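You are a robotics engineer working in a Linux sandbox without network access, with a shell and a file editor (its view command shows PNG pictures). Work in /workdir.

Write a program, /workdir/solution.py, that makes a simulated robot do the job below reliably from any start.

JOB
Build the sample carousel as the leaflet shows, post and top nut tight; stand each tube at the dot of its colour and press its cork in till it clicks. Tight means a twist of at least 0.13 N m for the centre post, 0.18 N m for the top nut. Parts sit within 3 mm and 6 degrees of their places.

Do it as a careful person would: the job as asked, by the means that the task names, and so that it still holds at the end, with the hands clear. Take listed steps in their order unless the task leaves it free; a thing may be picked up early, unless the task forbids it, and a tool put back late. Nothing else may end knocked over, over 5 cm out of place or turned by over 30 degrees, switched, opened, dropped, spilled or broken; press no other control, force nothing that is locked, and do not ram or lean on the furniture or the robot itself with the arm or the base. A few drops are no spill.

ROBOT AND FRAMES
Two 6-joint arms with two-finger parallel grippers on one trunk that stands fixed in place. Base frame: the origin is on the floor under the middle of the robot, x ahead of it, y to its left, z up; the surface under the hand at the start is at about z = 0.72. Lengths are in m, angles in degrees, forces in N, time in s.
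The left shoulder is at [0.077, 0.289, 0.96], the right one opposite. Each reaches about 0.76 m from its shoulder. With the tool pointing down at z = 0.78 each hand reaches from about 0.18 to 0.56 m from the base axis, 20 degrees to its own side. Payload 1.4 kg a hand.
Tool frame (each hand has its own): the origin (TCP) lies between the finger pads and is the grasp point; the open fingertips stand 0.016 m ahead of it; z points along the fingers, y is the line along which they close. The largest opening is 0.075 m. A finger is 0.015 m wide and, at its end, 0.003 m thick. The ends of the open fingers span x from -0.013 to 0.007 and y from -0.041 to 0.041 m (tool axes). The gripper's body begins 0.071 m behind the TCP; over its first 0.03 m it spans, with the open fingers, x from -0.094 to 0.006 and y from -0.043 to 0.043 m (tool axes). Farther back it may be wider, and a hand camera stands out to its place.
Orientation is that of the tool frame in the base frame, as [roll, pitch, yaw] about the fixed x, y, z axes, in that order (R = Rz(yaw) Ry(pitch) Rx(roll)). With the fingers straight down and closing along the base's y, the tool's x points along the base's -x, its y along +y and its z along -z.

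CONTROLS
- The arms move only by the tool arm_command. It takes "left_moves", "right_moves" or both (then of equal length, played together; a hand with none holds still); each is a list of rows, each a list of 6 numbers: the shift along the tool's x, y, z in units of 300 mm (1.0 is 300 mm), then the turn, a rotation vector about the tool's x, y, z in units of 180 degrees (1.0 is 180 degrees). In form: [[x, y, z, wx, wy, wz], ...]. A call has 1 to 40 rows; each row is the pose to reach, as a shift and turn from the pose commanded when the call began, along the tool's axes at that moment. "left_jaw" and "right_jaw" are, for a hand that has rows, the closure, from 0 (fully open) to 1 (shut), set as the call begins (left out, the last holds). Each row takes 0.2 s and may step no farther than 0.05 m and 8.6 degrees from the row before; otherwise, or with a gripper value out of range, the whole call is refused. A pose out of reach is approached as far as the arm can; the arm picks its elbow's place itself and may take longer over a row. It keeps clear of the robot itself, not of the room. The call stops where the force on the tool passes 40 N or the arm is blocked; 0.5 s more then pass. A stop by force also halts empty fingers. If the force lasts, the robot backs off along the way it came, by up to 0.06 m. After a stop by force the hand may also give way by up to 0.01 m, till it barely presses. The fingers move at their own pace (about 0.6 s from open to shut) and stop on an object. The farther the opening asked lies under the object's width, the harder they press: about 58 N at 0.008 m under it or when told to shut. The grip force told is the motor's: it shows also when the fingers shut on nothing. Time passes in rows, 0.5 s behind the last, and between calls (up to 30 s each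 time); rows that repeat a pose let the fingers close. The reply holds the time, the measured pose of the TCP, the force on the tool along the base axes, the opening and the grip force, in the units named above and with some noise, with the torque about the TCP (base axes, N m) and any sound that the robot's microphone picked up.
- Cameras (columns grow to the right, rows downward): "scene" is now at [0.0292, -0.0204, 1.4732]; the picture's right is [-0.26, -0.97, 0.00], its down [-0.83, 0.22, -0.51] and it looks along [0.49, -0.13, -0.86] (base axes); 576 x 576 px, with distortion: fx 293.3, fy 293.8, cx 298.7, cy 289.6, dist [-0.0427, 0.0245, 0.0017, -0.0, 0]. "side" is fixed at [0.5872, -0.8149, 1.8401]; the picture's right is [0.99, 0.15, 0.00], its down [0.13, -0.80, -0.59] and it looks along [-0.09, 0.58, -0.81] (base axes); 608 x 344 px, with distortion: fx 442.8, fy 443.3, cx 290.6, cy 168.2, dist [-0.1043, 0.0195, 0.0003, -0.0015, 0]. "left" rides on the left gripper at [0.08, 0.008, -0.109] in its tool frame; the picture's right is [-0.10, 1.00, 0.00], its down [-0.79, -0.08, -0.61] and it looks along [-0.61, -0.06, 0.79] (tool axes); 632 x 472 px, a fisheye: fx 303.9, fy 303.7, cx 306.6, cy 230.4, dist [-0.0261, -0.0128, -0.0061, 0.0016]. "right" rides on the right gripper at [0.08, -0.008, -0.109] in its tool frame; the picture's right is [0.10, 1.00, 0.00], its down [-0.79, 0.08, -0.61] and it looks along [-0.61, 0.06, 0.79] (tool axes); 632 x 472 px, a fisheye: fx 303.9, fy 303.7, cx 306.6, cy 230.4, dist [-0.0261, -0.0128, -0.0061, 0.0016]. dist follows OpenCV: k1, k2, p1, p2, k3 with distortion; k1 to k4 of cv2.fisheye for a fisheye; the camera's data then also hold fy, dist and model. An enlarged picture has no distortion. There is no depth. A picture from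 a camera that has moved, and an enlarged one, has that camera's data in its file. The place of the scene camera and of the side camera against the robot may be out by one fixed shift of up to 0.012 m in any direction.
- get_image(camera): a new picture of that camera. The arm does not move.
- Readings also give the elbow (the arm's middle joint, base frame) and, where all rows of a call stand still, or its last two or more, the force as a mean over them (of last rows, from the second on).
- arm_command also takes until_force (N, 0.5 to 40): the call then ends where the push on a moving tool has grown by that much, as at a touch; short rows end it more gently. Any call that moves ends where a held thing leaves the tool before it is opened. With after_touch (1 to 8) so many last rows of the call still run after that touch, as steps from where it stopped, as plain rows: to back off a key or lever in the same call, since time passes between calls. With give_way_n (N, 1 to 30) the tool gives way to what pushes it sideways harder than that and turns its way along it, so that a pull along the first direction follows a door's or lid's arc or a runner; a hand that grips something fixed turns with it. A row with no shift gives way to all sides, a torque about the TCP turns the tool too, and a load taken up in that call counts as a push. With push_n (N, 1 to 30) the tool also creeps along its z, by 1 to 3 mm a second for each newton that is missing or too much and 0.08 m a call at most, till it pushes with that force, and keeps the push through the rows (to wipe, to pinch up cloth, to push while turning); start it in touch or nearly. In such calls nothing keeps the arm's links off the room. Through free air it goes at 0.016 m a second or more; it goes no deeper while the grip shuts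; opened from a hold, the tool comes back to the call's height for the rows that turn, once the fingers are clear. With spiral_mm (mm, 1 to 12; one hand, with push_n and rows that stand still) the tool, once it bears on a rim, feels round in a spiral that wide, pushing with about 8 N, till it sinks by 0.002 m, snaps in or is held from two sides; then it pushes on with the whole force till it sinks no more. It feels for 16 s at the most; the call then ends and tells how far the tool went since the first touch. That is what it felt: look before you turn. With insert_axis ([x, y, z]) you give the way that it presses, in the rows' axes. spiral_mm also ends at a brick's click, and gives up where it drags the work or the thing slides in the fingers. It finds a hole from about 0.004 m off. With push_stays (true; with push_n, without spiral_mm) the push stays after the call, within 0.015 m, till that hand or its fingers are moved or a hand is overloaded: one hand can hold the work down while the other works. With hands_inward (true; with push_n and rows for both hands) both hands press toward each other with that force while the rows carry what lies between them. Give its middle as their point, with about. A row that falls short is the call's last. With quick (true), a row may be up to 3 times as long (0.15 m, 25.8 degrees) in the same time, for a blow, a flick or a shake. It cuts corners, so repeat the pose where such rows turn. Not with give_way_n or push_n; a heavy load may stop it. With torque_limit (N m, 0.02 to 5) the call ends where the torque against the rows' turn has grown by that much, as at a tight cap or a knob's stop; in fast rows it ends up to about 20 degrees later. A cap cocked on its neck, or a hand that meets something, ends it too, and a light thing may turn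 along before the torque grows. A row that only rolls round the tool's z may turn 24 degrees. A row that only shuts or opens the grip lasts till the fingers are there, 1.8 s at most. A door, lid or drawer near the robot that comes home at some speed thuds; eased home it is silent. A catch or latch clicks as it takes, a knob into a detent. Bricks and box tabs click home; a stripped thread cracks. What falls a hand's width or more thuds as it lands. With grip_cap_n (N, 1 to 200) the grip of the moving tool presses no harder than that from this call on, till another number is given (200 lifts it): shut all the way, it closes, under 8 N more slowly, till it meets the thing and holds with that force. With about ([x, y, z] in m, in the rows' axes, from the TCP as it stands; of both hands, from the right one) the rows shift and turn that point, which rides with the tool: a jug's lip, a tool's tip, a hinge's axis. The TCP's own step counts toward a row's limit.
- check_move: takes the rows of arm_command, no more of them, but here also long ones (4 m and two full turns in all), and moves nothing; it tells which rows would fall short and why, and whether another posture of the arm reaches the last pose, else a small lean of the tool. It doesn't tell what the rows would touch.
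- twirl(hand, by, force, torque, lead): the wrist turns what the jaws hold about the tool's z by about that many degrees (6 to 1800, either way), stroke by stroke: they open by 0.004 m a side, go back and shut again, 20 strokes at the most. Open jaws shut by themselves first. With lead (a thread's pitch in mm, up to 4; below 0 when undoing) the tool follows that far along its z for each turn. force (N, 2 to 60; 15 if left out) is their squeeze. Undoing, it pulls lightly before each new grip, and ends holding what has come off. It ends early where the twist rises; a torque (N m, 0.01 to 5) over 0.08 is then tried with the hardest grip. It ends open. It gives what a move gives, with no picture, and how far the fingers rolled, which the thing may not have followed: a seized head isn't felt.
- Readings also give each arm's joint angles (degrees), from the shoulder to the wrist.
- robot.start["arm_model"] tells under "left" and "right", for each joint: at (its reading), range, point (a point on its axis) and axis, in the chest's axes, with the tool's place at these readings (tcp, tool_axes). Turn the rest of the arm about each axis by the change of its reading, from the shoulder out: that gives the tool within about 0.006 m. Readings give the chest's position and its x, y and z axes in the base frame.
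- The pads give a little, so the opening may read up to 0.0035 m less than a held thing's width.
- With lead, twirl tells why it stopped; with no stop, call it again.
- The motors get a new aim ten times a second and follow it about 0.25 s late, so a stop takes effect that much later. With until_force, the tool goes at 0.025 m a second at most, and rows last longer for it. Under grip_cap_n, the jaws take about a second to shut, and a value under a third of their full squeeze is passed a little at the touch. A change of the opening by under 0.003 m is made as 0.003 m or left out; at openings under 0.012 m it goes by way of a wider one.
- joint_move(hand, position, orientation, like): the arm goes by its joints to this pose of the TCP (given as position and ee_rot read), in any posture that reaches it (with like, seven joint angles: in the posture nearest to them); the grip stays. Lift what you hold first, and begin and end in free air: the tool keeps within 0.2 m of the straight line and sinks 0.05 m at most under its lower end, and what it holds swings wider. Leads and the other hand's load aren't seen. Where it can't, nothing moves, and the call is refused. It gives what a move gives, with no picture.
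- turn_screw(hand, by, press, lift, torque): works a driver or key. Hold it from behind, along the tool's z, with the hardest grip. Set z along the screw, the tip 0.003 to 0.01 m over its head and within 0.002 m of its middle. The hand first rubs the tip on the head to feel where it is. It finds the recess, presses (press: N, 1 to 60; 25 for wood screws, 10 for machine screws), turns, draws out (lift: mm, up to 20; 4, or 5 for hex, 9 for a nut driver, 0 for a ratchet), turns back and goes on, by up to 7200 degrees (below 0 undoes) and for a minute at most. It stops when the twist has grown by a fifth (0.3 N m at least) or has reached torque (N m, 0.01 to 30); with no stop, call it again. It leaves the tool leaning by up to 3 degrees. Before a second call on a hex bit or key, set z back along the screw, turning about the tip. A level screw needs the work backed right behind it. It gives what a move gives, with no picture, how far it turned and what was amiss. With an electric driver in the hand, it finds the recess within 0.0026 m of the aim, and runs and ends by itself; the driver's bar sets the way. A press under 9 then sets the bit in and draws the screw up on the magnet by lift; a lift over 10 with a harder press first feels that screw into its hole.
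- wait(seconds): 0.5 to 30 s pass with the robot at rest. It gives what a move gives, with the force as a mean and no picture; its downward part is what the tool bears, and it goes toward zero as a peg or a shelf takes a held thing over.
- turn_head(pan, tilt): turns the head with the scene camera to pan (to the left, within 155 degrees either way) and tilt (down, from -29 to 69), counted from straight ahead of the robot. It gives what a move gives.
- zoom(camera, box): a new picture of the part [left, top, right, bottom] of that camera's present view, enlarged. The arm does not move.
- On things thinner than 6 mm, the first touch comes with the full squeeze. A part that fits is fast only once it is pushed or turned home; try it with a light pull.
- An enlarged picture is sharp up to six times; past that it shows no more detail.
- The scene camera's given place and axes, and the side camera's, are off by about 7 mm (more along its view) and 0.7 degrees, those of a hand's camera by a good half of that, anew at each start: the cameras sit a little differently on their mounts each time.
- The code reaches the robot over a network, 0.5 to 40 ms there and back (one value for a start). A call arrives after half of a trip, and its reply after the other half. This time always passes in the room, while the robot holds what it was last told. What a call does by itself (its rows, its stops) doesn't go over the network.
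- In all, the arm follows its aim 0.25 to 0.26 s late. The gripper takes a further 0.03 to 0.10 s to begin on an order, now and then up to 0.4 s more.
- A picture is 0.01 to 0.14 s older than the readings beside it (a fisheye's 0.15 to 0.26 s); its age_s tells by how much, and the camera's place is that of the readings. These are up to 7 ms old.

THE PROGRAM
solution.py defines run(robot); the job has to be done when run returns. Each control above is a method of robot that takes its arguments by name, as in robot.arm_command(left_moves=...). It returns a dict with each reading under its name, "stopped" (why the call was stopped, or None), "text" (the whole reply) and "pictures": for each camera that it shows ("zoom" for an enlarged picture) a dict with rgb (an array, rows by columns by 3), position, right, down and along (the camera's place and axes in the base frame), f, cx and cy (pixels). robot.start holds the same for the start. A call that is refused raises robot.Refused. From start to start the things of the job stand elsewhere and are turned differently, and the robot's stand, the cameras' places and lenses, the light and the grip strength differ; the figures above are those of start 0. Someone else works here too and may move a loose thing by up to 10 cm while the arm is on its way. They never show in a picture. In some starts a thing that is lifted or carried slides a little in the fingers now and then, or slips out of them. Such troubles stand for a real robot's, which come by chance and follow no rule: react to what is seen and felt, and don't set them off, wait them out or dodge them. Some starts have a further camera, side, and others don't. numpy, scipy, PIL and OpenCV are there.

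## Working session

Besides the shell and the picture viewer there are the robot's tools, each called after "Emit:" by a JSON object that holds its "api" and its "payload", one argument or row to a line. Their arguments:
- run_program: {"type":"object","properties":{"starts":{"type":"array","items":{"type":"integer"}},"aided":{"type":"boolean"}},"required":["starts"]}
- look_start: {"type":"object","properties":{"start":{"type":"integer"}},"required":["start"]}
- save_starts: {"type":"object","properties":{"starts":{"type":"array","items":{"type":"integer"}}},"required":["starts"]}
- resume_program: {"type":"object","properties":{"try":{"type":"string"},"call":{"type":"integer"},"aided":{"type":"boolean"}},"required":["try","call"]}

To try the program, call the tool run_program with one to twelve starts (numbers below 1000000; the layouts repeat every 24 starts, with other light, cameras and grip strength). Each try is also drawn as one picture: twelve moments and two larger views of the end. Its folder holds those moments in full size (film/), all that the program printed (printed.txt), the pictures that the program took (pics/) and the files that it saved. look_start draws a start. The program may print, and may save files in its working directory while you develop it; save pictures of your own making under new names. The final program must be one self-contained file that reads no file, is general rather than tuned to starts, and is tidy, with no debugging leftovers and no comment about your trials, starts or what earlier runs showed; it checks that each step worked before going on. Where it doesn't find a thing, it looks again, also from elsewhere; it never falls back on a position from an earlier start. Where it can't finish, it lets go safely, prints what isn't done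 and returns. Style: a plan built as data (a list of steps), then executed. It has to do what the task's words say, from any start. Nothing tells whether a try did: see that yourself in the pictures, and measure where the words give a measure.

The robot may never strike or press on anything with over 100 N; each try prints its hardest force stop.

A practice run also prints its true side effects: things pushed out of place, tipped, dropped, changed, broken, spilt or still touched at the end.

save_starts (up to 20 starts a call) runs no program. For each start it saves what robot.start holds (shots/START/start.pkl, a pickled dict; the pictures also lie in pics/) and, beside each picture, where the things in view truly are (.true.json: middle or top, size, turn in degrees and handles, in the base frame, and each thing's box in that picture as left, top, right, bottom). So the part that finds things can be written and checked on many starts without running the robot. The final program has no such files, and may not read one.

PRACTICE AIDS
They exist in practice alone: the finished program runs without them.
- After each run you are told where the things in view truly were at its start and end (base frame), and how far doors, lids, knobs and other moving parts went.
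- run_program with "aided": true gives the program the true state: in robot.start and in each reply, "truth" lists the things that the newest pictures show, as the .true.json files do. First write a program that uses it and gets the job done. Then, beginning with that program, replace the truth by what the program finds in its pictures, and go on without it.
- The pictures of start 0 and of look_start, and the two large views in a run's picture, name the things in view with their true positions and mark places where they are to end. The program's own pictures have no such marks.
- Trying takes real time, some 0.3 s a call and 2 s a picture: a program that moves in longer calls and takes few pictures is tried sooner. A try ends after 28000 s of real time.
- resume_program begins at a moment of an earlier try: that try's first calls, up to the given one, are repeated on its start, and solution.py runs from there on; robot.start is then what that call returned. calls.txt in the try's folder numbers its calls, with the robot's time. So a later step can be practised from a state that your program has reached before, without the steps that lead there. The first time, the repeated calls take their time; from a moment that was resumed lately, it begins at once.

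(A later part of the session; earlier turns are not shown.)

```bash
cd /workdir; cat src/00_head.py src/10_geometry.py src/15_view.py src/20_arm.py
```

```text
"""Builds the sample carousel: post, disc, top nut, seven tubes, seven corks."""

import copy
import itertools
import math
from contextlib import suppress
from dataclasses import dataclass, replace
from functools import lru_cache, partial

import cv2
import numpy as np
from scipy.spatial.transform import Rotation


# ---------------------------------------------------------------------------
# Geometry
# ---------------------------------------------------------------------------

UP = np.array([0.0, 0.0, 1.0])


def unit(v):
    v = np.asarray(v, float)
    return v / np.maximum(np.linalg.norm(v, axis=-1, keepdims=True), 1e-12)


def length(v):
    return float(np.linalg.norm(v))


def wrap(angle, period=360.0):
    return (angle + period / 2) % period - period / 2


def heading(v):
    return math.degrees(math.atan2(v[1], v[0]))


def toward(azimuth):
    return np.array([math.cos(math.radians(azimuth)), math.sin(math.radians(azimuth)), 0.0])


def rotation(vector):
    return cv2.Rodrigues(np.asarray(vector, float))[0]


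def rotvec(R):
    return Rotation.from_matrix(R).as_rotvec()


def about(axis, degrees):
    return rotation(np.asarray(axis, float) * math.radians(degrees))


def frame(R=None, p=None):
    T = np.eye(4)
    if R is not None:
        T[:3, :3] = R
    if p is not None:
        T[:3, 3] = p
    return T


def inverse(T):
    return frame(T[:3, :3].T, -T[:3, :3].T @ T[:3, 3])


def carry(T, points):
    return np.asarray(points, float) @ T[:3, :3].T + T[:3, 3]


def shifted(T, offset):
    return frame(T[:3, :3], T[:3, 3] + offset)


def turned(T, R, pivot):
    """The pose T after a turn R about the point pivot."""
    return frame(R @ T[:3, :3], pivot + R @ (T[:3, 3] - pivot))


def nudge(twist):
    return frame(rotation(twist[3:]), twist[:3])


def twist_of(T):
    return np.r_[T[:3, 3], rotvec(T[:3, :3])]


def skew(v):
    return np.array([[0, -v[2], v[1]], [v[2], 0, -v[0]], [-v[1], v[0], 0.0]])


def adjoint(T):
    R = T[:3, :3]
    return np.block([[R, skew(T[:3, 3]) @ R], [np.zeros((3, 3)), R]])


def aligning(a, b):
    """The smallest turn that takes direction a to direction b."""
    axis = np.cross(a, b)
    return rotation(unit(axis) * math.atan2(length(axis), a @ b))


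def gap(A, B):
    """Distance in metres and angle in degrees between two poses."""
    twist = twist_of(inverse(A) @ B)
    return length(twist[:3]), math.degrees(length(twist[3:]))


def tool_axes(azimuth, lean, roll=0.0):
    """Fingers down, closing level, then leaned so that their tips point toward azimuth."""
    return about(UP, azimuth) @ about([0, 1, 0], -lean) @ np.diag([-1.0, 1, -1]) @ about(UP, roll)


def ring(radius, z=0.0, count=24, centre=(0, 0, 0)):
    a = np.arange(count) * 2 * np.pi / count
    return np.c_[radius * np.cos(a), radius * np.sin(a), np.full(count, z)] + centre


def best_of(options, enough):
    """The best of the (mark, thing) options, or the first whose mark is enough."""
    best = (-math.inf, None)
    for option in options:
        best = max(best, option, key=lambda either: either[0])
        if best[0] >= enough:
            break
    return best


def straight(A, B, step=0.035, turn=7.0):
    """Poses along the straight way from A to B, without A."""
    distance, angle = gap(A, B)
    count = max(1, math.ceil(max(distance / step, angle / turn)))
    spin = rotvec(A[:3, :3].T @ B[:3, :3])
    return [frame(A[:3, :3] @ rotation(spin * s), A[:3, 3] + (B[:3, 3] - A[:3, 3]) * s)
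            for s in np.arange(1, count + 1) / count]


# ---------------------------------------------------------------------------
# Pictures
# ---------------------------------------------------------------------------

class View:
    """A picture with its lens. `told` is the camera pose that came with it, `camera` the best estimate."""

    def __init__(self, picture, source):
        self.source = source
        self.rgb = np.ascontiguousarray(picture["rgb"], np.uint8)
        self.size = np.array(self.rgb.shape[1::-1])
        self.focal = np.array([picture["f"], picture.get("fy", picture["f"])], float)
        self.centre = np.array([picture["cx"], picture["cy"]], float)
        self.model = picture.get("model")
        self.dist = np.array(picture.get("dist", np.zeros(5)), float)
        axes = np.c_[picture["right"], picture["down"], picture["along"]]
        self.told = frame(Rotation.from_matrix(axes).as_matrix(), picture["position"])
        self.camera = self.told
        self.read = self.tool = self.opening = self.blind = None
        self.smoothed, self.edge_fields = {}, {}

    def pixels(self, points):
        """Pixels of points given in the camera's frame."""
        k = self.dist
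        xy = points[..., :2] / np.maximum(points[..., 2:], 1e-6)
        if self.model == "fisheye":
            off_axis = np.linalg.norm(points[..., :2], axis=-1, keepdims=True) + 1e-12
            angle = np.minimum(np.arctan2(off_axis, points[..., 2:]), 1.3)
            xy = points[..., :2] / off_axis * angle * np.polyval([k[3], k[2], k[1], k[0], 1], angle ** 2)
        elif self.model:
            xy = xy * np.polyval([k[4], k[1], k[0], 1], np.minimum((xy ** 2).sum(-1, keepdims=True), 4))
        return xy * self.focal + self.centre

    def project(self, points):
        return self.pixels(carry(inverse(self.camera), points))

    def rays(self, pixels):
        """Unit directions, in the camera's frame, through the pixels."""
        xy = ((np.asarray(pixels, float) - self.centre) / self.focal).reshape(-1, 1, 2)
        if self.model == "fisheye":
            xy = cv2.fisheye.undistortPoints(xy, np.eye(3), self.dist)
        elif self.model:
            xy = cv2.undistortPoints(xy, np.eye(3), self.dist)
        return unit(np.c_[xy.reshape(-1, 2), np.ones(len(xy))])

    def shows(self, pixels, border=0):
        inside = ((pixels >= border) & (pixels <= self.size - 1 - border)).all(-1)
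        if self.blind is not None:
            inside &= sample(self.blind, pixels) < 0.5
        return inside

    def box_around(self, points):
        """A square box in the picture around points given in the camera's frame."""
        pixels = np.clip(self.pixels(points), 0, self.size)
        low, high = pixels.min(0), pixels.max(0)
        half = np.clip((high - low).max() / 2, 55, self.size.min() / 2)
        middle = np.clip((low + high) / 2, half, self.size - half)
        return [int(round(v)) for v in np.r_[middle - half, middle + half]]

    def smooth(self, sigma=1.0):
        if sigma not in self.smoothed:
            self.smoothed[sigma] = cv2.GaussianBlur(self.rgb.astype(np.float32), (0, 0), sigma)
        return self.smoothed[sigma]

    def edges(self, sigma):
        """Per pixel, the doubled angle of the edge's normal, as a vector that is short where the edge is faint."""
        if sigma not in self.edge_fields:
            image = self.smooth(sigma)
            gx, gy = (cv2.Sobel(image, cv2.CV_32F, *order, scale=1 / 8) for order in ((1, 0), (0, 1)))
            xx, yy, xy = (gx * gx).sum(2), (gy * gy).sum(2), (gx * gy).sum(2)
            self.edge_fields[sigma] = np.dstack([xx - yy, 2 * xy]) / (xx + yy + (3 / sigma) ** 2)[..., None]
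        return self.edge_fields[sigma]


def sample(image, pixels):
    """Interpolated values of an image at an array of pixels of any shape."""
    flat = np.clip(np.reshape(pixels, (-1, 2)), -9, 9999).astype(np.float32)
    grid = np.resize(flat, (len(flat) // 1024 + 1, 1024, 2))
    values = cv2.remap(image, grid[..., 0], grid[..., 1], cv2.INTER_LINEAR, borderMode=cv2.BORDER_REPLICATE)
    return values.reshape(-1, *image.shape[2:])[:len(flat)].reshape(pixels.shape[:-1] + image.shape[2:])


def hue_saturation(rgb):
    hsv = cv2.cvtColor(np.asarray(rgb, np.float32).reshape(-1, 1, 3), cv2.COLOR_RGB2HSV).reshape(np.shape(rgb))
    return hsv[..., 0], hsv[..., 1]


def peaks(score, radius, floor):
    """Row and column of the local maxima of a map, best first."""
    score = np.asarray(score, np.float32)
    disc = cv2.getStructuringElement(cv2.MORPH_ELLIPSE, (2 * radius + 1, 2 * radius + 1))
    cells = np.argwhere((score >= cv2.dilate(score, disc)) & (score > floor))
    found = []
    for cell in cells[np.argsort(-score[tuple(cells.T)])]:
        if all(length(cell - other) > radius for other in found):
            found.append(cell)
    return np.array(found, int).reshape(-1, 2)


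# ---------------------------------------------------------------------------
# One arm: kinematics, its calibration, motion
# ---------------------------------------------------------------------------

SHOULDER_OUT, SHOULDER_UP, UPPER_ARM = 0.02, 0.0409, 0.264
FOREARM = np.array([0.245, 0.0, 0.06])
WRIST_LINK, ROLL_LINK = 0.074, 0.0353
FLANGE = frame([[0, 0, 1], [0, 1, 0], [-1, 0, 0]], [0.131, 0, -0.044])
JOINT_AXES = np.eye(3)[[2, 1, 1, 1, 2, 0]]
JOINT_TURNS = np.array([skew(axis) for axis in JOINT_AXES])
JOINT_STIFFNESS = np.array([80, 80, 80, 10, 10, 10])
ELBOW_STRAIGHT = math.degrees(math.atan2(FOREARM[2], FOREARM[0]))
ELBOW_LEAST = 31  # any straighter, and the aim of the sagging arm is out of reach
FULL_OPENING = 0.075
MAX_ROWS = 40


class Trouble(Exception):
    """A step did not go as planned."""


class Stopped(Trouble):
    """The robot ended a move early."""


class Unseen(Trouble):
    """A picture does not show a thing where it was expected."""

    def __init__(self, thing):
        super().__init__(f"the {thing.kind} is not seen where it should be")
        self.thing = thing


class Hand:
    """An arm with its gripper and camera.

    Poses are true poses of the fingers in the room, unless they are called `read`:
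    those are what the motors report. The links' `flaws` and the camera's place `eye` convert between the two.
    """

    def __init__(self, robot, side):
        start = robot.start
        model = start["arm_model"][side]
        self.robot, self.side = robot, side
        self.sign = 1 if side == "left" else -1
        self.senses = np.array([-self.sign, 1, 1, 1, self.sign, -self.sign])
        self.root = np.add(start["chest position"], model["point"][0])
        self.bones = np.array([frame(p=p) for p in (self.root, [SHOULDER_OUT, 0, SHOULDER_UP], [0, 0, UPPER_ARM], FOREARM,
                                                    [WRIST_LINK, 0, 0], [ROLL_LINK, 0, 0])] + [FLANGE])
        self.limits = np.delete(np.array(model["range"], float), 2, axis=0)
        self.limits[2, 0] = ELBOW_LEAST
        self.reply = start
        self.lens = View(start["pictures"][side], side)
        self.mount = inverse(self.read) @ self.lens.told
        self.eye = self.mount.copy()
        self.flaws = np.eye(4)
        self.aim, self.still = self.read, True
        self.load = self.load_pose = None
        self.clicked, self.goal, self.snags = False, self.read, []

    # Kinematics

    def links(self, joints, flaws=np.eye(4)):
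        """Frames of the six links and of the tool."""
        angles = np.radians((joints - [0, 0, 90, 0, 90, 0]) * self.senses)[:, None, None]
        steps = self.bones.copy()
        steps[:6, :3, :3] += np.sin(angles) * JOINT_TURNS + (1 - np.cos(angles)) * JOINT_TURNS @ JOINT_TURNS
        return list(itertools.accumulate(steps @ flaws, np.matmul))

    def joints(self, read):
        """Joint angles for a read pose; beyond reach the elbow comes out past straight."""
        R = read[:3, :3]
        wrist = read[:3, 3] - (FLANGE[0, 3] + ROLL_LINK) * R[:, 2] + FLANGE[2, 3] * R[:, 0] - self.root
        swing = math.atan2(wrist[1], wrist[0])
        R = rotation([0, 0, -swing]) @ R
        side = math.asin(min(1.0, max(-1.0, R[1, 2])))
        pitch = math.atan2(-R[2, 2], R[0, 2])
        out = math.hypot(wrist[0], wrist[1]) - SHOULDER_OUT - WRIST_LINK * math.cos(pitch)
        up = wrist[2] - SHOULDER_UP + WRIST_LINK * math.sin(pitch)
        span, fore = math.hypot(out, up), length(FOREARM)
        cosine = (UPPER_ARM ** 2 + span ** 2 - fore ** 2) / (2 * UPPER_ARM * span)
        upper = math.pi / 2 - math.atan2(up, out) - math.acos(min(1.0, cosine))
        lower = math.radians(ELBOW_STRAIGHT) - math.atan2(up - UPPER_ARM * math.cos(upper),
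                                                          out - UPPER_ARM * math.sin(upper))
        rest = (rotation([0, pitch, 0]) @ rotation([0, 0, side])).T @ R
        joints = np.degrees([-self.sign * swing, upper, lower - upper + math.pi / 2, pitch - lower,
                             math.pi / 2 + self.sign * side, -self.sign * math.atan2(rest[2, 1], rest[1, 1])])
        joints[2] -= 100 * max(0.0, span - UPPER_ARM - fore)
        joints[3] = wrap(joints[3])
        return joints

    def distortion(self, read):
        """The true tool frame, seen from the read one."""
        joints = self.joints(read)
        return inverse(self.links(joints)[-1]) @ self.links(joints, self.flaws)[-1] @ self.mount @ inverse(self.eye)

    def to_read(self, pose, rounds=2):
        read = pose
        for _ in range(rounds):
            read = pose @ inverse(self.distortion(read))
        return read

    def posture(self, pose):
        return self.joints(self.to_read(pose, 1))

    def pressing(self, read, push):
        """The aim beyond a read pose at which the soft joints press straight down with push newtons."""
        joints = self.joints(read)
        links = self.links(joints)
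        levers = np.array([np.cross(T[:3, :3] @ axis, links[-1][:3, 3] - T[:3, 3]) for T, axis in zip(links, JOINT_AXES)])
        bends = np.degrees(-push * levers[:, 2] * self.senses / JOINT_STIFFNESS)
        return read @ inverse(links[-1]) @ self.links(joints + bends)[-1]

    def slack(self, joints):
        """Degrees to the nearest joint limit; the elbow's count half, as its last ones add no reach."""
        room = np.minimum(joints - self.limits[:, 0], self.limits[:, 1] - joints)
        room[2] /= 2
        return float(room.min())

    def bearing(self, point):
        return heading(point - self.root)

    def snagged(self, pose):
        """From 0 up, how much a pose is like the goals on the way to which something went wrong."""
        return sum(math.exp(-(length((pose - snag)[:2, 3]) / 0.05) ** 2 - np.square(pose - snag)[:3, :3].sum() / 0.09)
                   for snag in self.snags)

    # Readings

    @property
    def read(self):
        R = Rotation.from_euler("xyz", self.reply[self.side + "_ee_rot"], degrees=True).as_matrix()
        return frame(R, self.reply[self.side + "_position"])

    @property
    def pose(self):
        return self.read @ self.distortion(self.read)

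    @property
    def opening(self):
        return self.reply[self.side + "_width"]

    @property
    def holds(self):
        return self.load is not None and self.opening > GRIPS[self.load.shape].width / 2

    @property
    def torque(self):
        return np.array(self.reply[self.side + "_torque"])

    # Motion

    def take(self, reply):
        """Notes a reply. After a stop the robot aims at where the tool is."""
        self.reply = reply
        self.clicked |= any(sound in str(reply.get("heard")) for sound in ("snap", "click"))
        if reply["stopped"]:
            self.anchor()
            raise Stopped(f"the {self.side} hand: {reply['stopped']}")

    def play(self, aims, opening=None, **options):
        """Runs on from the last aim through further ones."""
        if opening is not None:
            options[self.side + "_jaw"] = float(np.clip(1 - opening / FULL_OPENING, 0, 1))
        self.still = False
        for first in range(0, len(aims), MAX_ROWS):
            batch = aims[first:first + MAX_ROWS]
            rows = [twist_of(inverse(self.aim) @ T) / np.repeat([0.3, np.pi], 3) for T in batch]
            self.aim = batch[-1]
            self.take(self.robot.arm_command(**{self.side + "_moves": np.round(rows, 6).tolist()}, **options))

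    def anchor(self):
        """In free air: counts the aim from where the tool is, which cancels the arm's sag."""
        self.aim = self.read

    def follow(self, poses, push=0.0, step=0.01, turn=7.0, **options):
        """Moves straight through the poses, pressing down with push newtons."""
        self.goal = poses[-1]
        stops = [self.aim] + [self.pressing(self.to_read(pose), push) for pose in poses]
        self.play([T for A, B in zip(stops, stops[1:]) for T in straight(A, B, step, turn)], **options)

    def slide(self, pose, step=0.01):
        """A straight move that starts in free air."""
        self.anchor()
        self.follow([pose], step=step)

    def rise(self, height):
        """Straight up by a height, or as far as the arm reaches."""
        poses = [shifted(self.pose, z * UP) for z in np.linspace(0, height, 12)]
        reached = [pose for pose in poses if self.slack(self.posture(pose)) > 2]
        for _ in range(3 if reached else 0):
            self.slide(reached[-1])
            if self.pose[2, 3] > reached[-1][2, 3] - 0.008:
                break

    def settle(self, pose, tolerance=0.0008, tries=3):
        """Small corrections until friction lets the arm rest at the pose."""
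        for _ in range(tries):
            distance, angle = gap(self.pose, pose)
            if distance < tolerance and angle < tolerance * 1000:
                break
            self.slide(pose)

    def jaws(self, opening, **options):
        self.play([self.aim] * 3, opening, **options)

    def pause(self, seconds=0.5):
        self.take(self.robot.wait(seconds=seconds))

    def come_to_rest(self):
        """Pictures are older than their readings, so the arm has to have stood still for a while."""
        for _ in range(6):
            if self.still:
                break
            before = self.read
            self.pause()
            self.still = gap(before, self.read)[0] < 0.0015

    # Pictures

    def look(self, points=None):
        """A picture of the hand's camera, enlarged on the given points of the room if there are any."""
        self.come_to_rest()
        if points is None:
            picture = self.robot.get_image(camera=self.side)["pictures"][self.side]
        else:
            box = self.lens.box_around(carry(inverse(self.pose @ self.eye), points))
            picture = self.robot.zoom(camera=self.side, box=box)["pictures"]["zoom"]
        view = View(picture, self.side)
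        view.read, view.opening = view.told @ inverse(self.mount), self.opening
        self.locate(view)
        return view

    def locate(self, view):
        view.tool = view.read @ self.distortion(view.read)
        view.camera = view.tool @ self.eye
```

```bash
cd /workdir; cat src/25_shapes.py src/45_survey.py
```

```text
# ---------------------------------------------------------------------------
# The parts, and fitting their outlines to pictures
# ---------------------------------------------------------------------------

TABLE = 0.72
BASE_TOP, DOT_CIRCLE, POCKET_CIRCLE = 0.02, 0.079, 0.052
HUES = {"green": 125, "yellow": 48, "red": 0, "purple": 275, "orange": 25, "blue": 220, "pink": 335}
COLOURS = list(HUES)


@dataclass(frozen=True)
class Shape:
    """A turned part: (radius, height) along its outside from the foot up, and flat rings (x, y, z, radius)."""

    profile: tuple
    rings: tuple = ()
    clear_above: float = 1.0
    holes: tuple = ()

    @property
    def height(self):
        return self.profile[-1][1]

    @property
    def radius(self):
        return max(r for r, _ in self.profile)

    def drums(self):
        """(radius, foot, top) of the cylinders that lie within the part."""
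        return [(min(r0, r1), z0, z1) for (r0, z0), (r1, z1) in zip(self.profile, self.profile[1:]) if z1 > z0]

    def hull(self, pose, margin=0.0):
        r = self.radius + margin
        return carry(pose, np.r_[ring(r, -margin, 12), ring(r, self.height + margin, 12)])

    def outline(self, eye, spacing=0.002):
        """Points on the edges as seen from eye, and the directions of these edges."""
        points, directions = [], []
        for x, y, z, r in [(0, 0, z, r) for r, z in self.profile] + list(self.rings + self.holes):
            circle = ring(1.0, 0, int(np.clip(2 * np.pi * r / spacing, 12, 60)))
            points.append(r * circle + [x, y, z])
            directions.append(np.cross(UP, circle))
        for (r0, z0), (r1, z1) in zip(self.profile, self.profile[1:]):
            if z1 - z0 < 2 * spacing:
                continue
            cosine = (r0 + (r1 - r0) * (eye[2] - z0) / (z1 - z0)) / max(length(eye[:2]), 1e-6)
            steps = np.linspace(0, 1, int((z1 - z0) / spacing) + 2)[1:-1, None]
            for side in (-1, 1) if abs(cosine) < 1 else ():
                out = toward(heading(eye) + side * math.degrees(math.acos(cosine)))
                foot, top = r0 * out + z0 * UP, r1 * out + z1 * UP
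                points.append(foot + steps * (top - foot))
                directions.append(np.tile(unit(top - foot), (len(steps), 1)))
        return np.concatenate(points), np.concatenate(directions)

    def hides(self, pose, points, eye, swell=-0.0002):
        """Which points of the room the part, standing at pose, hides from eye."""
        start = carry(inverse(pose), points)
        way = carry(inverse(pose), eye) - start
        way[np.abs(way[:, 2]) < 1e-9, 2] = 1e-9
        nearest = -(start[:, :2] * way[:, :2]).sum(1) / ((way[:, :2] ** 2).sum(1) + 1e-12)
        hidden = np.zeros(len(start), bool)
        for radius, foot, top in self.drums():
            levels = np.array([[foot + 1e-5], [min(top, self.clear_above) - 1e-5]])
            ends = np.sort((levels - start[:, 2]) / way[:, 2], axis=0).clip(0, 1)
            closest = start[:, :2] + nearest.clip(*ends)[:, None] * way[:, :2]
            hits = (ends[1] > ends[0]) & (np.linalg.norm(closest, axis=1) < radius + swell)
            for x, y, _, bore in self.holes:
                hits &= np.linalg.norm(start[:, :2] + ends[..., None] * way[:, :2] - [x, y], axis=2).max(0) > bore - swell
            hidden |= hits
        return hidden


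@dataclass
class Stack:
    """Parts that are fixed to each other, as pairs of shape and pose."""

    parts: list

    def outline(self, eye):
        outlines = [(T, *shape.outline(carry(inverse(T), eye))) for shape, T in self.parts]
        return (np.concatenate([carry(T, points) for T, points, _ in outlines]),
                np.concatenate([directions @ T[:3, :3].T for T, _, directions in outlines]))

    def hides(self, pose, points, eye):
        return np.any([shape.hides(pose @ T, points, eye) for shape, T in self.parts], axis=0)


def seven(circle, z, radius):
    return tuple((*point, radius) for point in ring(circle, z, 7))


def millimetres(*pairs):
    return tuple((radius / 1000, height / 1000) for radius, height in pairs)


BASE = Shape(millimetres((89.7, 0), (89.7, 20)),
             seven(DOT_CIRCLE, BASE_TOP, 0.0085) + seven(POCKET_CIRCLE, BASE_TOP, 0.0132))
POST = Shape(millimetres((10.95, 0), (10.95, 50), (2.9, 50), (2.9, 75.45), (2, 77)))
DISC = Shape(millimetres((71.7, 0), (71.7, 6), (10.4, 6), (10.4, 18)),
             ((0, 0, 0.018, 0.0034),), holes=seven(POCKET_CIRCLE, 0.006, 0.01365))
NUT = Shape(millimetres((10, 0), (10, 12), (15, 17), (15, 30), (12, 34)))
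TUBE = Shape(millimetres((12.5, 0), (12.7, 24.8), (12.7, 61.7), (12.5, 95)), ((0, 0, 0.0788, 0.0107),), 0.0788)
CORK = Shape(millimetres((9.2, 0), (10.3, 2.7), (10.3, 12), (15, 12), (15, 24.5), (13.5, 26)))
FINISHED_CAROUSEL = Shape(millimetres((72, 0), (72, 123)))

FINGER_LENGTH = np.array([-110, -52, -36, -20, -9, 0, 8, 14, 16]) / 1000
FINGER_BACK = np.array([-94, -94, -50, -30.7, -23.4, -17.6, -10.4, -4.9, -3]) / 1000
FINGER_THICKNESS = np.array([26, 26, 17.9, 11.1, 7.1, 5.8, 4.2, 3.2, 2.8]) / 1000
FINGER_FRONT, BODY_FRONT = 0.005, -0.056


@dataclass
class Fingers:
    """The fingers' outline in the tool's frame, as the hand's own camera sees it."""

    opening: float

    def outline(self, eye):
        outer = np.c_[np.full(6, FINGER_FRONT), FINGER_THICKNESS[2:-1], FINGER_LENGTH[2:-1]]
        inner = np.c_[FINGER_BACK[3:-1], np.zeros(5), FINGER_LENGTH[3:-1]]
        tip = np.array([[FINGER_FRONT, 0.0022, 0.015], [FINGER_FRONT, 0.0003, 0.015]])
        lines = [(line + [0, self.opening / 2, 0]) * [1, side, 1] for line in (outer, inner, tip) for side in (-1, 1)]
        pieces = [piece for line in lines for piece in zip(line, line[1:])]
        return (np.concatenate([np.linspace(a, b, 8)[1:-1] for a, b in pieces]),
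                np.repeat([unit(b - a) for a, b in pieces], 6, axis=0))

    def hides(self, pose, points, eye):
        return np.zeros(len(points), bool)


def gripper_hides(view, points, margin=0.002):
    """Which points of the room lie behind the fingers or the body of the hand that took the view."""
    eye = (inverse(view.tool) @ view.camera)[:3, 3]
    rays = unit(carry(inverse(view.tool), points) - eye)
    depths = np.arange(0.07, 0.19, 0.003)
    x, y, z = (eye + rays[:, None] * depths[:, None]).T
    before = depths[:, None] < np.linalg.norm(points - view.camera[:3, 3], axis=1) - margin
    aside = np.abs(y) - view.opening / 2
    finger = (aside > -margin / 2) & (aside < np.interp(z, FINGER_LENGTH, FINGER_THICKNESS) + margin)
    within = (x < FINGER_FRONT + margin) & (x > np.interp(z, FINGER_LENGTH, FINGER_BACK) - margin)
    return (before & within & (z < FINGER_LENGTH[-1] + margin) & (finger | (z < BODY_FRONT))).any(0)


def doubled(normals):
    x, y = normals[..., 0], normals[..., 1]
    return np.stack([x * x - y * y, 2 * x * y], -1)


def seen_outline(shape, pose, view, others=()):
    """The outline points that the view shows: in the part's frame, as pixels, and their normals there."""
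    eye = view.camera[:3, 3]
    local, directions = shape.outline(carry(inverse(pose), eye))
    points = carry(pose, local)
    pixels = view.project(points)
    along = view.project(carry(pose, local + 1e-4 * directions)) - pixels
    keep = view.shows(pixels, 4) & ~shape.hides(pose, points, eye)
    for other in others:
        keep &= ~other.shape.hides(other.pose, points, eye, 0.0008)
    if view.tool is not None:
        keep &= ~gripper_hides(view, points)
    return local[keep], pixels[keep], unit(along[keep, ::-1] * [1, -1])


def pixels_per_metre(view, point):
    return view.focal[0] / length(point - view.camera[:3, 3])


def search(shape, pose, views, radius, others=(), across=UP):
    """The pose, shifted across a direction by up to radius, whose outline meets the most edges; and how well."""
    step = max(0.0008, radius / 20)
    shifts = np.mgrid[-radius:radius + 1e-6:step, -radius:radius + 1e-6:step, 0:1].reshape(3, -1).T
    shifts = shifts @ aligning(UP, unit(across)).T
    total, count = -0.05 * np.linalg.norm(shifts, axis=1) / radius, 0.2
    for view in views:
        local, _, normals = seen_outline(shape, pose, view, others)
        if len(local) >= 15:
            edges = view.edges(max(1, round(0.6 * step * pixels_per_metre(view, pose[:3, 3]))))
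            moved = view.project(carry(pose, local) + shifts[:, None])
            total, count = total + (sample(edges, moved) * doubled(normals)).sum(2).mean(1), count + 1
    return shifted(pose, shifts[total.argmax()]), total.max() / count


def nearest_edges(image, pixels, normals, reach):
    """How far along each normal the best edge within reach lies, and how steep it is."""
    steps = np.arange(-reach - 1.5, reach + 1.6, 0.5)
    profiles = sample(image, pixels[:, None] + steps[:, None] * normals[:, None])
    slopes = np.linalg.norm(profiles[:, 2:] - profiles[:, :-2], axis=2)
    before, at, after = slopes[:, :-2], slopes[:, 1:-1], slopes[:, 2:]
    crests = np.sqrt(at) * (at >= np.maximum(before, after)) * np.exp(-(steps[2:-2] / reach) ** 2)
    best = np.arange(len(pixels)), crests.argmax(1)
    fine = (before[best] - after[best]) / np.minimum(2 * (before[best] - 2 * at[best] + after[best]), -1e-6)
    return steps[2:-2][best[1]] + 0.5 * fine.clip(-1, 1), at[best] * (crests[best] > 0)


def agreement(shape, pose, views, others=()):
    """How much of the outline lies along edges, counted for the direction in which the least of it does."""
    shares = []
    for view in views:
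        _, pixels, normals = seen_outline(shape, pose, view, others)
        if len(pixels) >= 15:
            edges = view.edges(max(1, round(0.0003 * pixels_per_metre(view, pose[:3, 3]))))
            along = (sample(edges, pixels) * doubled(normals)).sum(1)
            weights = (normals @ ring(1.0, 0, 24)[:12, :2].T) ** 4
            shares.append((along @ weights / (weights.sum(0) + 1)).min())
    return float(np.mean(shares)) if shares else 0.0


def fit(shape, pose, views, doubt, others=(), reaches=(0.002, 0.0012, 0.0007, 0.0005), prior=None):
    """Moves the pose until the outline lies on the views' edges; also tells its agreement with them.

    doubt is how far off the prior, or else the pose, may be: three shifts and three turns in the part's axes.
    """
    first = pose if prior is None else prior
    for reach in np.repeat(reaches, 2):
        stiffness = np.diag(1 / np.square(doubt))
        pull = stiffness @ twist_of(inverse(pose) @ first)
        for view in views:
            local, pixels, normals = seen_outline(shape, pose, view, others)
            if len(local) < 15:
                continue
            scale = pixels_per_metre(view, pose[:3, 3])
            image = view.smooth(max(1.0, round(0.00025 * scale, 0)))
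            offsets, steepness = nearest_edges(image, pixels, normals, max(reach * scale, 1.5))
            effect = np.stack([((view.project(carry(pose @ nudge(e), local)) - pixels) * normals).sum(1)
                               for e in 1e-5 * np.eye(6)], 1) / 1e-5
            clear = np.clip(steepness - 1, 0, 2) / 2
            weights = clear / (1 + (2.5 * offsets / (reach * scale)) ** 2) * 30 / len(local) / (0.0002 * scale) ** 2
            stiffness += effect.T @ (effect * weights[:, None])
            pull += effect.T @ (offsets * weights)
        pose = pose @ nudge(np.linalg.solve(stiffness, pull))
    return pose, agreement(shape, pose, views, others)


def sight(shape, guesses, view, radius, doubt, others=()):
    """Pose and agreement of a part that lies within radius of one of the guesses; doubt(pose) is as for fit.

    The first guess is the likeliest, and wins where another agrees only a little better.
    """
    across = view.camera[:3, 3] - guesses[0][:3, 3]
    found = [(*search(shape, guess, [view], radius, others, across), guess) for guess in guesses]
    fits = [fit(shape, pose, [view], doubt(guess), others, prior=guess)
            for pose, _, guess in found[:1] + sorted(found[1:], key=lambda result: -result[1])[:3]]
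    best = max(fits, key=lambda result: result[1])
    return best if best[1] > fits[0][1] + 0.04 else fits[0]


def right_way_round(shape, pose, middle, view, doubt, others):
    """Of a lying part's two directions, the one of which the view shows more edges."""
    other_way = fit(shape, turned(pose, about(UP, 180), carry(pose, middle * UP)), [view], doubt, others)[0]
    return max(pose, other_way, key=lambda either: search(shape, either, [view], 0.0008, others)[1])


# ---------------------------------------------------------------------------
# Finding the loose parts by colour and outline in several views
# ---------------------------------------------------------------------------

@dataclass(frozen=True)
class Kind:
    """How a part looks. tint: logs of its brightness, red over green and yellow over blue, against the table's."""

    shape: Shape
    tint: tuple
    core: tuple  # radius, foot and top of the region that shows this tint
    count: int = 1
    spread: float = 0.04

    @property
    def middle(self):
        return (self.core[1] + self.core[2]) / 2

    def core_points(self):
        radius, foot, top = self.core
        return np.concatenate([ring(radius, z, 8) for z in np.linspace(foot, top, 3)])

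    def likeness(self, tints):
        strength = length(self.tint[1:])
        a, b = unit(self.tint[1:])
        scales = np.array([[1 / 0.5, 0, 0], np.r_[0, a, b] / (self.spread + 0.3 * strength),
                           np.r_[0, -b, a] / (self.spread + 0.08 * strength)], np.float32)
        return np.exp(-0.5 * (((tints - np.float32(self.tint)) @ scales.T) ** 2).sum(-1))


LABELS = {"green": (-0.85, -0.38, 0.29), "yellow": (-0.3, 0.19, 1.05), "red": (-0.85, 0.9, 0.45),
          "purple": (-0.3, 0.33, -0.42), "orange": (-0.5, 0.58, 1.15), "blue": (-0.65, -0.38, -0.72),
          "pink": (-0.05, 0.43, 0.03)}
KINDS = {"disc": Kind(DISC, (0.19, 0.18, 0.34), (0.03, 0.004, 0.006)),
         **{f"{colour} tube": Kind(TUBE, tint, (0.008, 0.033, 0.055)) for colour, tint in LABELS.items()},
         "post": Kind(POST, (0.0, 0.19, 0.75), (0.007, 0.008, 0.044)),
         "nut": Kind(NUT, (-0.6, 0.27, 0.24), (0.009, 0.016, 0.03)),
         "cork": Kind(CORK, (-0.05, 0.27, 0.45), (0.01, 0.016, 0.024), 7)}
BARE_TABLE = Kind(None, (0, 0.01, 0.02), None, spread=0.1)


def resting_poses(kind, place, step=None):
    """The ways in which a part may stand at a place; with a step in degrees, also those in which it may lie there."""
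    foot = np.r_[place[:2], TABLE]
    if kind.shape is DISC:
        return [frame(about(UP, yaw), foot) for yaw in np.arange(0, 360 / 7, 360 / 7 / 12)]
    poses = [frame(p=foot)]
    for yaw in range(0, 360, step) if step else ():
        R = about(UP, yaw) @ about([0, 1, 0], 90)
        poses.append(frame(R, foot + kind.shape.radius * UP - R[:, 2] * kind.middle))
    return poses


def doubt_at_rest(shape, pose):
    """How far a part that rests on the table or in the rack may be from its supposed pose."""
    if pose[2, 2] > 0.9:
        return [0.01, 0.01, 0.002 if shape is TUBE else 0.001, 0.003, 0.003, 0.1 if shape in (BASE, DISC) else 1e-6]
    return [0.001, 0.01, 0.01, 0.2, 0.003, 1e-6]


class Survey:
    """Wide views of the table from several places."""

    def __init__(self, views, base):
        self.plan = Plan(base[:2, 3] - [0.36, 0.5], base[:2, 3] + [0.45, 0.56], 0.003)
        for view in views:
            self.mask(view)
        cells = self.plan.points(TABLE)
        distance = np.linalg.norm(cells - base[:3, 3], axis=2)
        bare = (distance > 0.105) & (distance < 0.17) & ((cells - base[:3, 3]) @ base[:3, 3] < -0.02)
        for _ in range(2):
            self.views, self.tints = [], []
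            for view in views:
                self.add(view, cells[bare][::3])
            bare = (self.likeness(BARE_TABLE, cells) > 0.45) & (distance < 0.4)

    @staticmethod
    def mask(view):
        """Marks the gripper and the dark corners of the lens as blind."""
        pixels = np.moveaxis(np.mgrid[2:view.size[0]:4, 2:view.size[1]:4], 0, -1)
        off_centre = np.linalg.norm(pixels - view.centre, axis=2) > 0.97 * view.focal[0]
        covered = gripper_hides(view, carry(view.camera, view.rays(pixels.reshape(-1, 2))), 0.003)
        view.blind = cv2.resize((off_centre | covered.reshape(off_centre.shape)).T.astype(np.float32), tuple(view.size))

    def add(self, view, bare_points):
        """Takes in a view, its colours measured against those of the bare table."""
        pixels = view.project(bare_points)
        pixels = pixels[view.shows(pixels, 3)]
        if len(pixels) >= 50:
            logs = np.log(view.smooth(0.8) + 8)
            red, green, blue = np.moveaxis(logs - np.median(sample(logs, pixels), axis=0), 2, 0)
            self.tints.append(np.dstack([(red + green + blue) / 3, red - green, (red + green) / 2 - blue]))
            self.views.append(view)

    def likenesses(self, kind, points):
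        """Per view, how much the points look like a kind of part, and whether it shows them."""
        pixels = [view.project(points).astype(np.float32) for view in self.views]
        shown = np.array([view.shows(at, 2) for view, at in zip(self.views, pixels)])
        return np.array([kind.likeness(sample(tints, at)) for tints, at in zip(self.tints, pixels)]) * shown, shown

    def likeness(self, kind, points):
        likenesses, shown = self.likenesses(kind, points)
        return likenesses.sum(0) / (shown.sum(0) + 0.7)

    def candidates(self, kind, height, others):
        """Places at which something at a height over the table has the colour of a kind of part."""
        likeness = self.likeness(kind, self.plan.points(TABLE + height)).astype(np.float32)
        for x, y, radius, _ in (post for other in others for post in other.posts()):
            likeness[np.linalg.norm(self.plan.xy - [x, y], axis=2) < radius + 0.002] = 0
        inner, outer = (cv2.GaussianBlur(likeness, (0, 0), size * kind.shape.radius / self.plan.cell)
                        for size in (0.5, 1.5))
        cells = peaks(inner - 0.8 * outer, 6, 0.02)[:4 + 2 * kind.count]
        return [self.plan.place(cell, TABLE) for cell in cells]

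    def judge(self, kind, poses, others):
        """A mark for a part near one of several poses at one place, and its best pose there."""
        place = poses[0][:3, 3]
        nearest = sorted(self.views, key=lambda view: (not view.shows(view.project(place), 20),
                                                       length(view.camera[:3, 3] - place)))[:4]
        results = [search(kind.shape, pose, nearest, 0.007 if kind.shape.height < 0.05 else 0.009, others)
                   for pose in poses]
        pose = max(results, key=lambda result: result[1])[0]
        pose = fit(kind.shape, pose, nearest, doubt_at_rest(kind.shape, pose), others, (0.003, 0.0015))[0]
        edges = search(kind.shape, pose, nearest, 0.0008, others)[1]
        pose[2, 3] = max(pose[2, 3], place[2])
        return edges * math.sqrt(self.likeness(kind, carry(pose, kind.core_points())).mean()), pose

    def options(self, name, may_lie, others):
        """Mark and thing for each place at which a kind of part may stand or lie."""
        kind = KINDS[name]
        trials = [resting_poses(kind, place) for place in self.candidates(kind, kind.middle, others)]
        if may_lie and kind.shape is not DISC:
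            trials += [resting_poses(kind, place, 12)[1:] for place in self.candidates(kind, kind.shape.radius, others)]
        return [(mark, Thing(name, kind.shape, pose)) for mark, pose in (self.judge(kind, poses, others) for poses in trials)]

    def find(self, wanted, others, may_lie, misses):
        """The wanted parts, so many of each kind, with their marks; the best mark wins each place.

        Places at which a closer look has missed a part count for less.
        """
        options = [(mark * 0.5 ** sum(kind == name and length(place - thing.place) < 0.015 for kind, place in misses), thing)
                   for name in wanted if wanted[name] for mark, thing in self.options(name, name in may_lie, others)]
        found, taken = [], list(others)
        for mark, thing in sorted(options, key=lambda option: -option[0]):
            if sum(other.kind == thing.kind for other, _ in found) < wanted[thing.kind]:
                if mark > 0.04 and not any(map(thing.overlaps, taken)):
                    found.append((thing, mark))
                    taken.append(thing)
        return found

    def table_yaw(self):
        """The direction across the longest straight edge of the bare table."""
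        slopes = np.dstack(np.gradient(self.likeness(BARE_TABLE, self.plan.points(TABLE)))).reshape(-1, 2)

        def sharpness(yaw):
            across = toward(yaw)[:2]
            lines = (self.plan.xy @ across).ravel() / (3 * self.plan.cell)
            return np.square(np.bincount((lines - lines.min()).astype(int), slopes @ across)).sum()

        return max(range(-90, 90), key=sharpness)

    def bare(self, things):
        """Places between the parts at which the table is bare or has only a part on it."""
        bare = self.likeness(BARE_TABLE, self.plan.points(TABLE)) > 0.3
        for x, y, radius, _ in (post for thing in things if thing.shape is not TUBE for post in thing.posts()):
            bare[np.linalg.norm(self.plan.xy - [x, y], axis=2) < radius + 0.015] = True
        cells = cv2.erode(bare.astype(np.uint8), cv2.getStructuringElement(cv2.MORPH_ELLIPSE, (17, 17)))[::3, ::3] > 0
        places, directions = self.plan.xy[::3, ::3][cells], ring(1.0, 0, 36)[:, :2]
        extent = np.max([directions @ thing.place[:2] for thing in things], axis=0)
        return places[(places @ directions.T < extent).all(1)]

    def clutter(self, things):
        """Upright cylinders (x, y, radius, top) over what else stands between the parts, such as the rack."""
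        likenesses, shown = self.likenesses(BARE_TABLE, self.plan.points(TABLE))
        taken = (likenesses.max(0) < 0.1) & (shown.sum(0) >= 2)
        distances = [np.linalg.norm(self.plan.xy - thing.place[:2], axis=2) for thing in things]
        taken &= np.min(distances, axis=0) < 0.14
        for x, y, radius, _ in (post for thing in things if thing.shape is not TUBE for post in thing.posts()):
            taken[np.linalg.norm(self.plan.xy - [x, y], axis=2) < radius + 0.006] = False
        cells = cv2.erode(taken.astype(np.uint8), np.ones((7, 7), np.uint8))[::3, ::3] > 0
        places = self.plan.xy[::3, ::3][cells]
        return np.c_[places, np.full(len(places), 0.014), np.full(len(places), TABLE + 0.032)]
```

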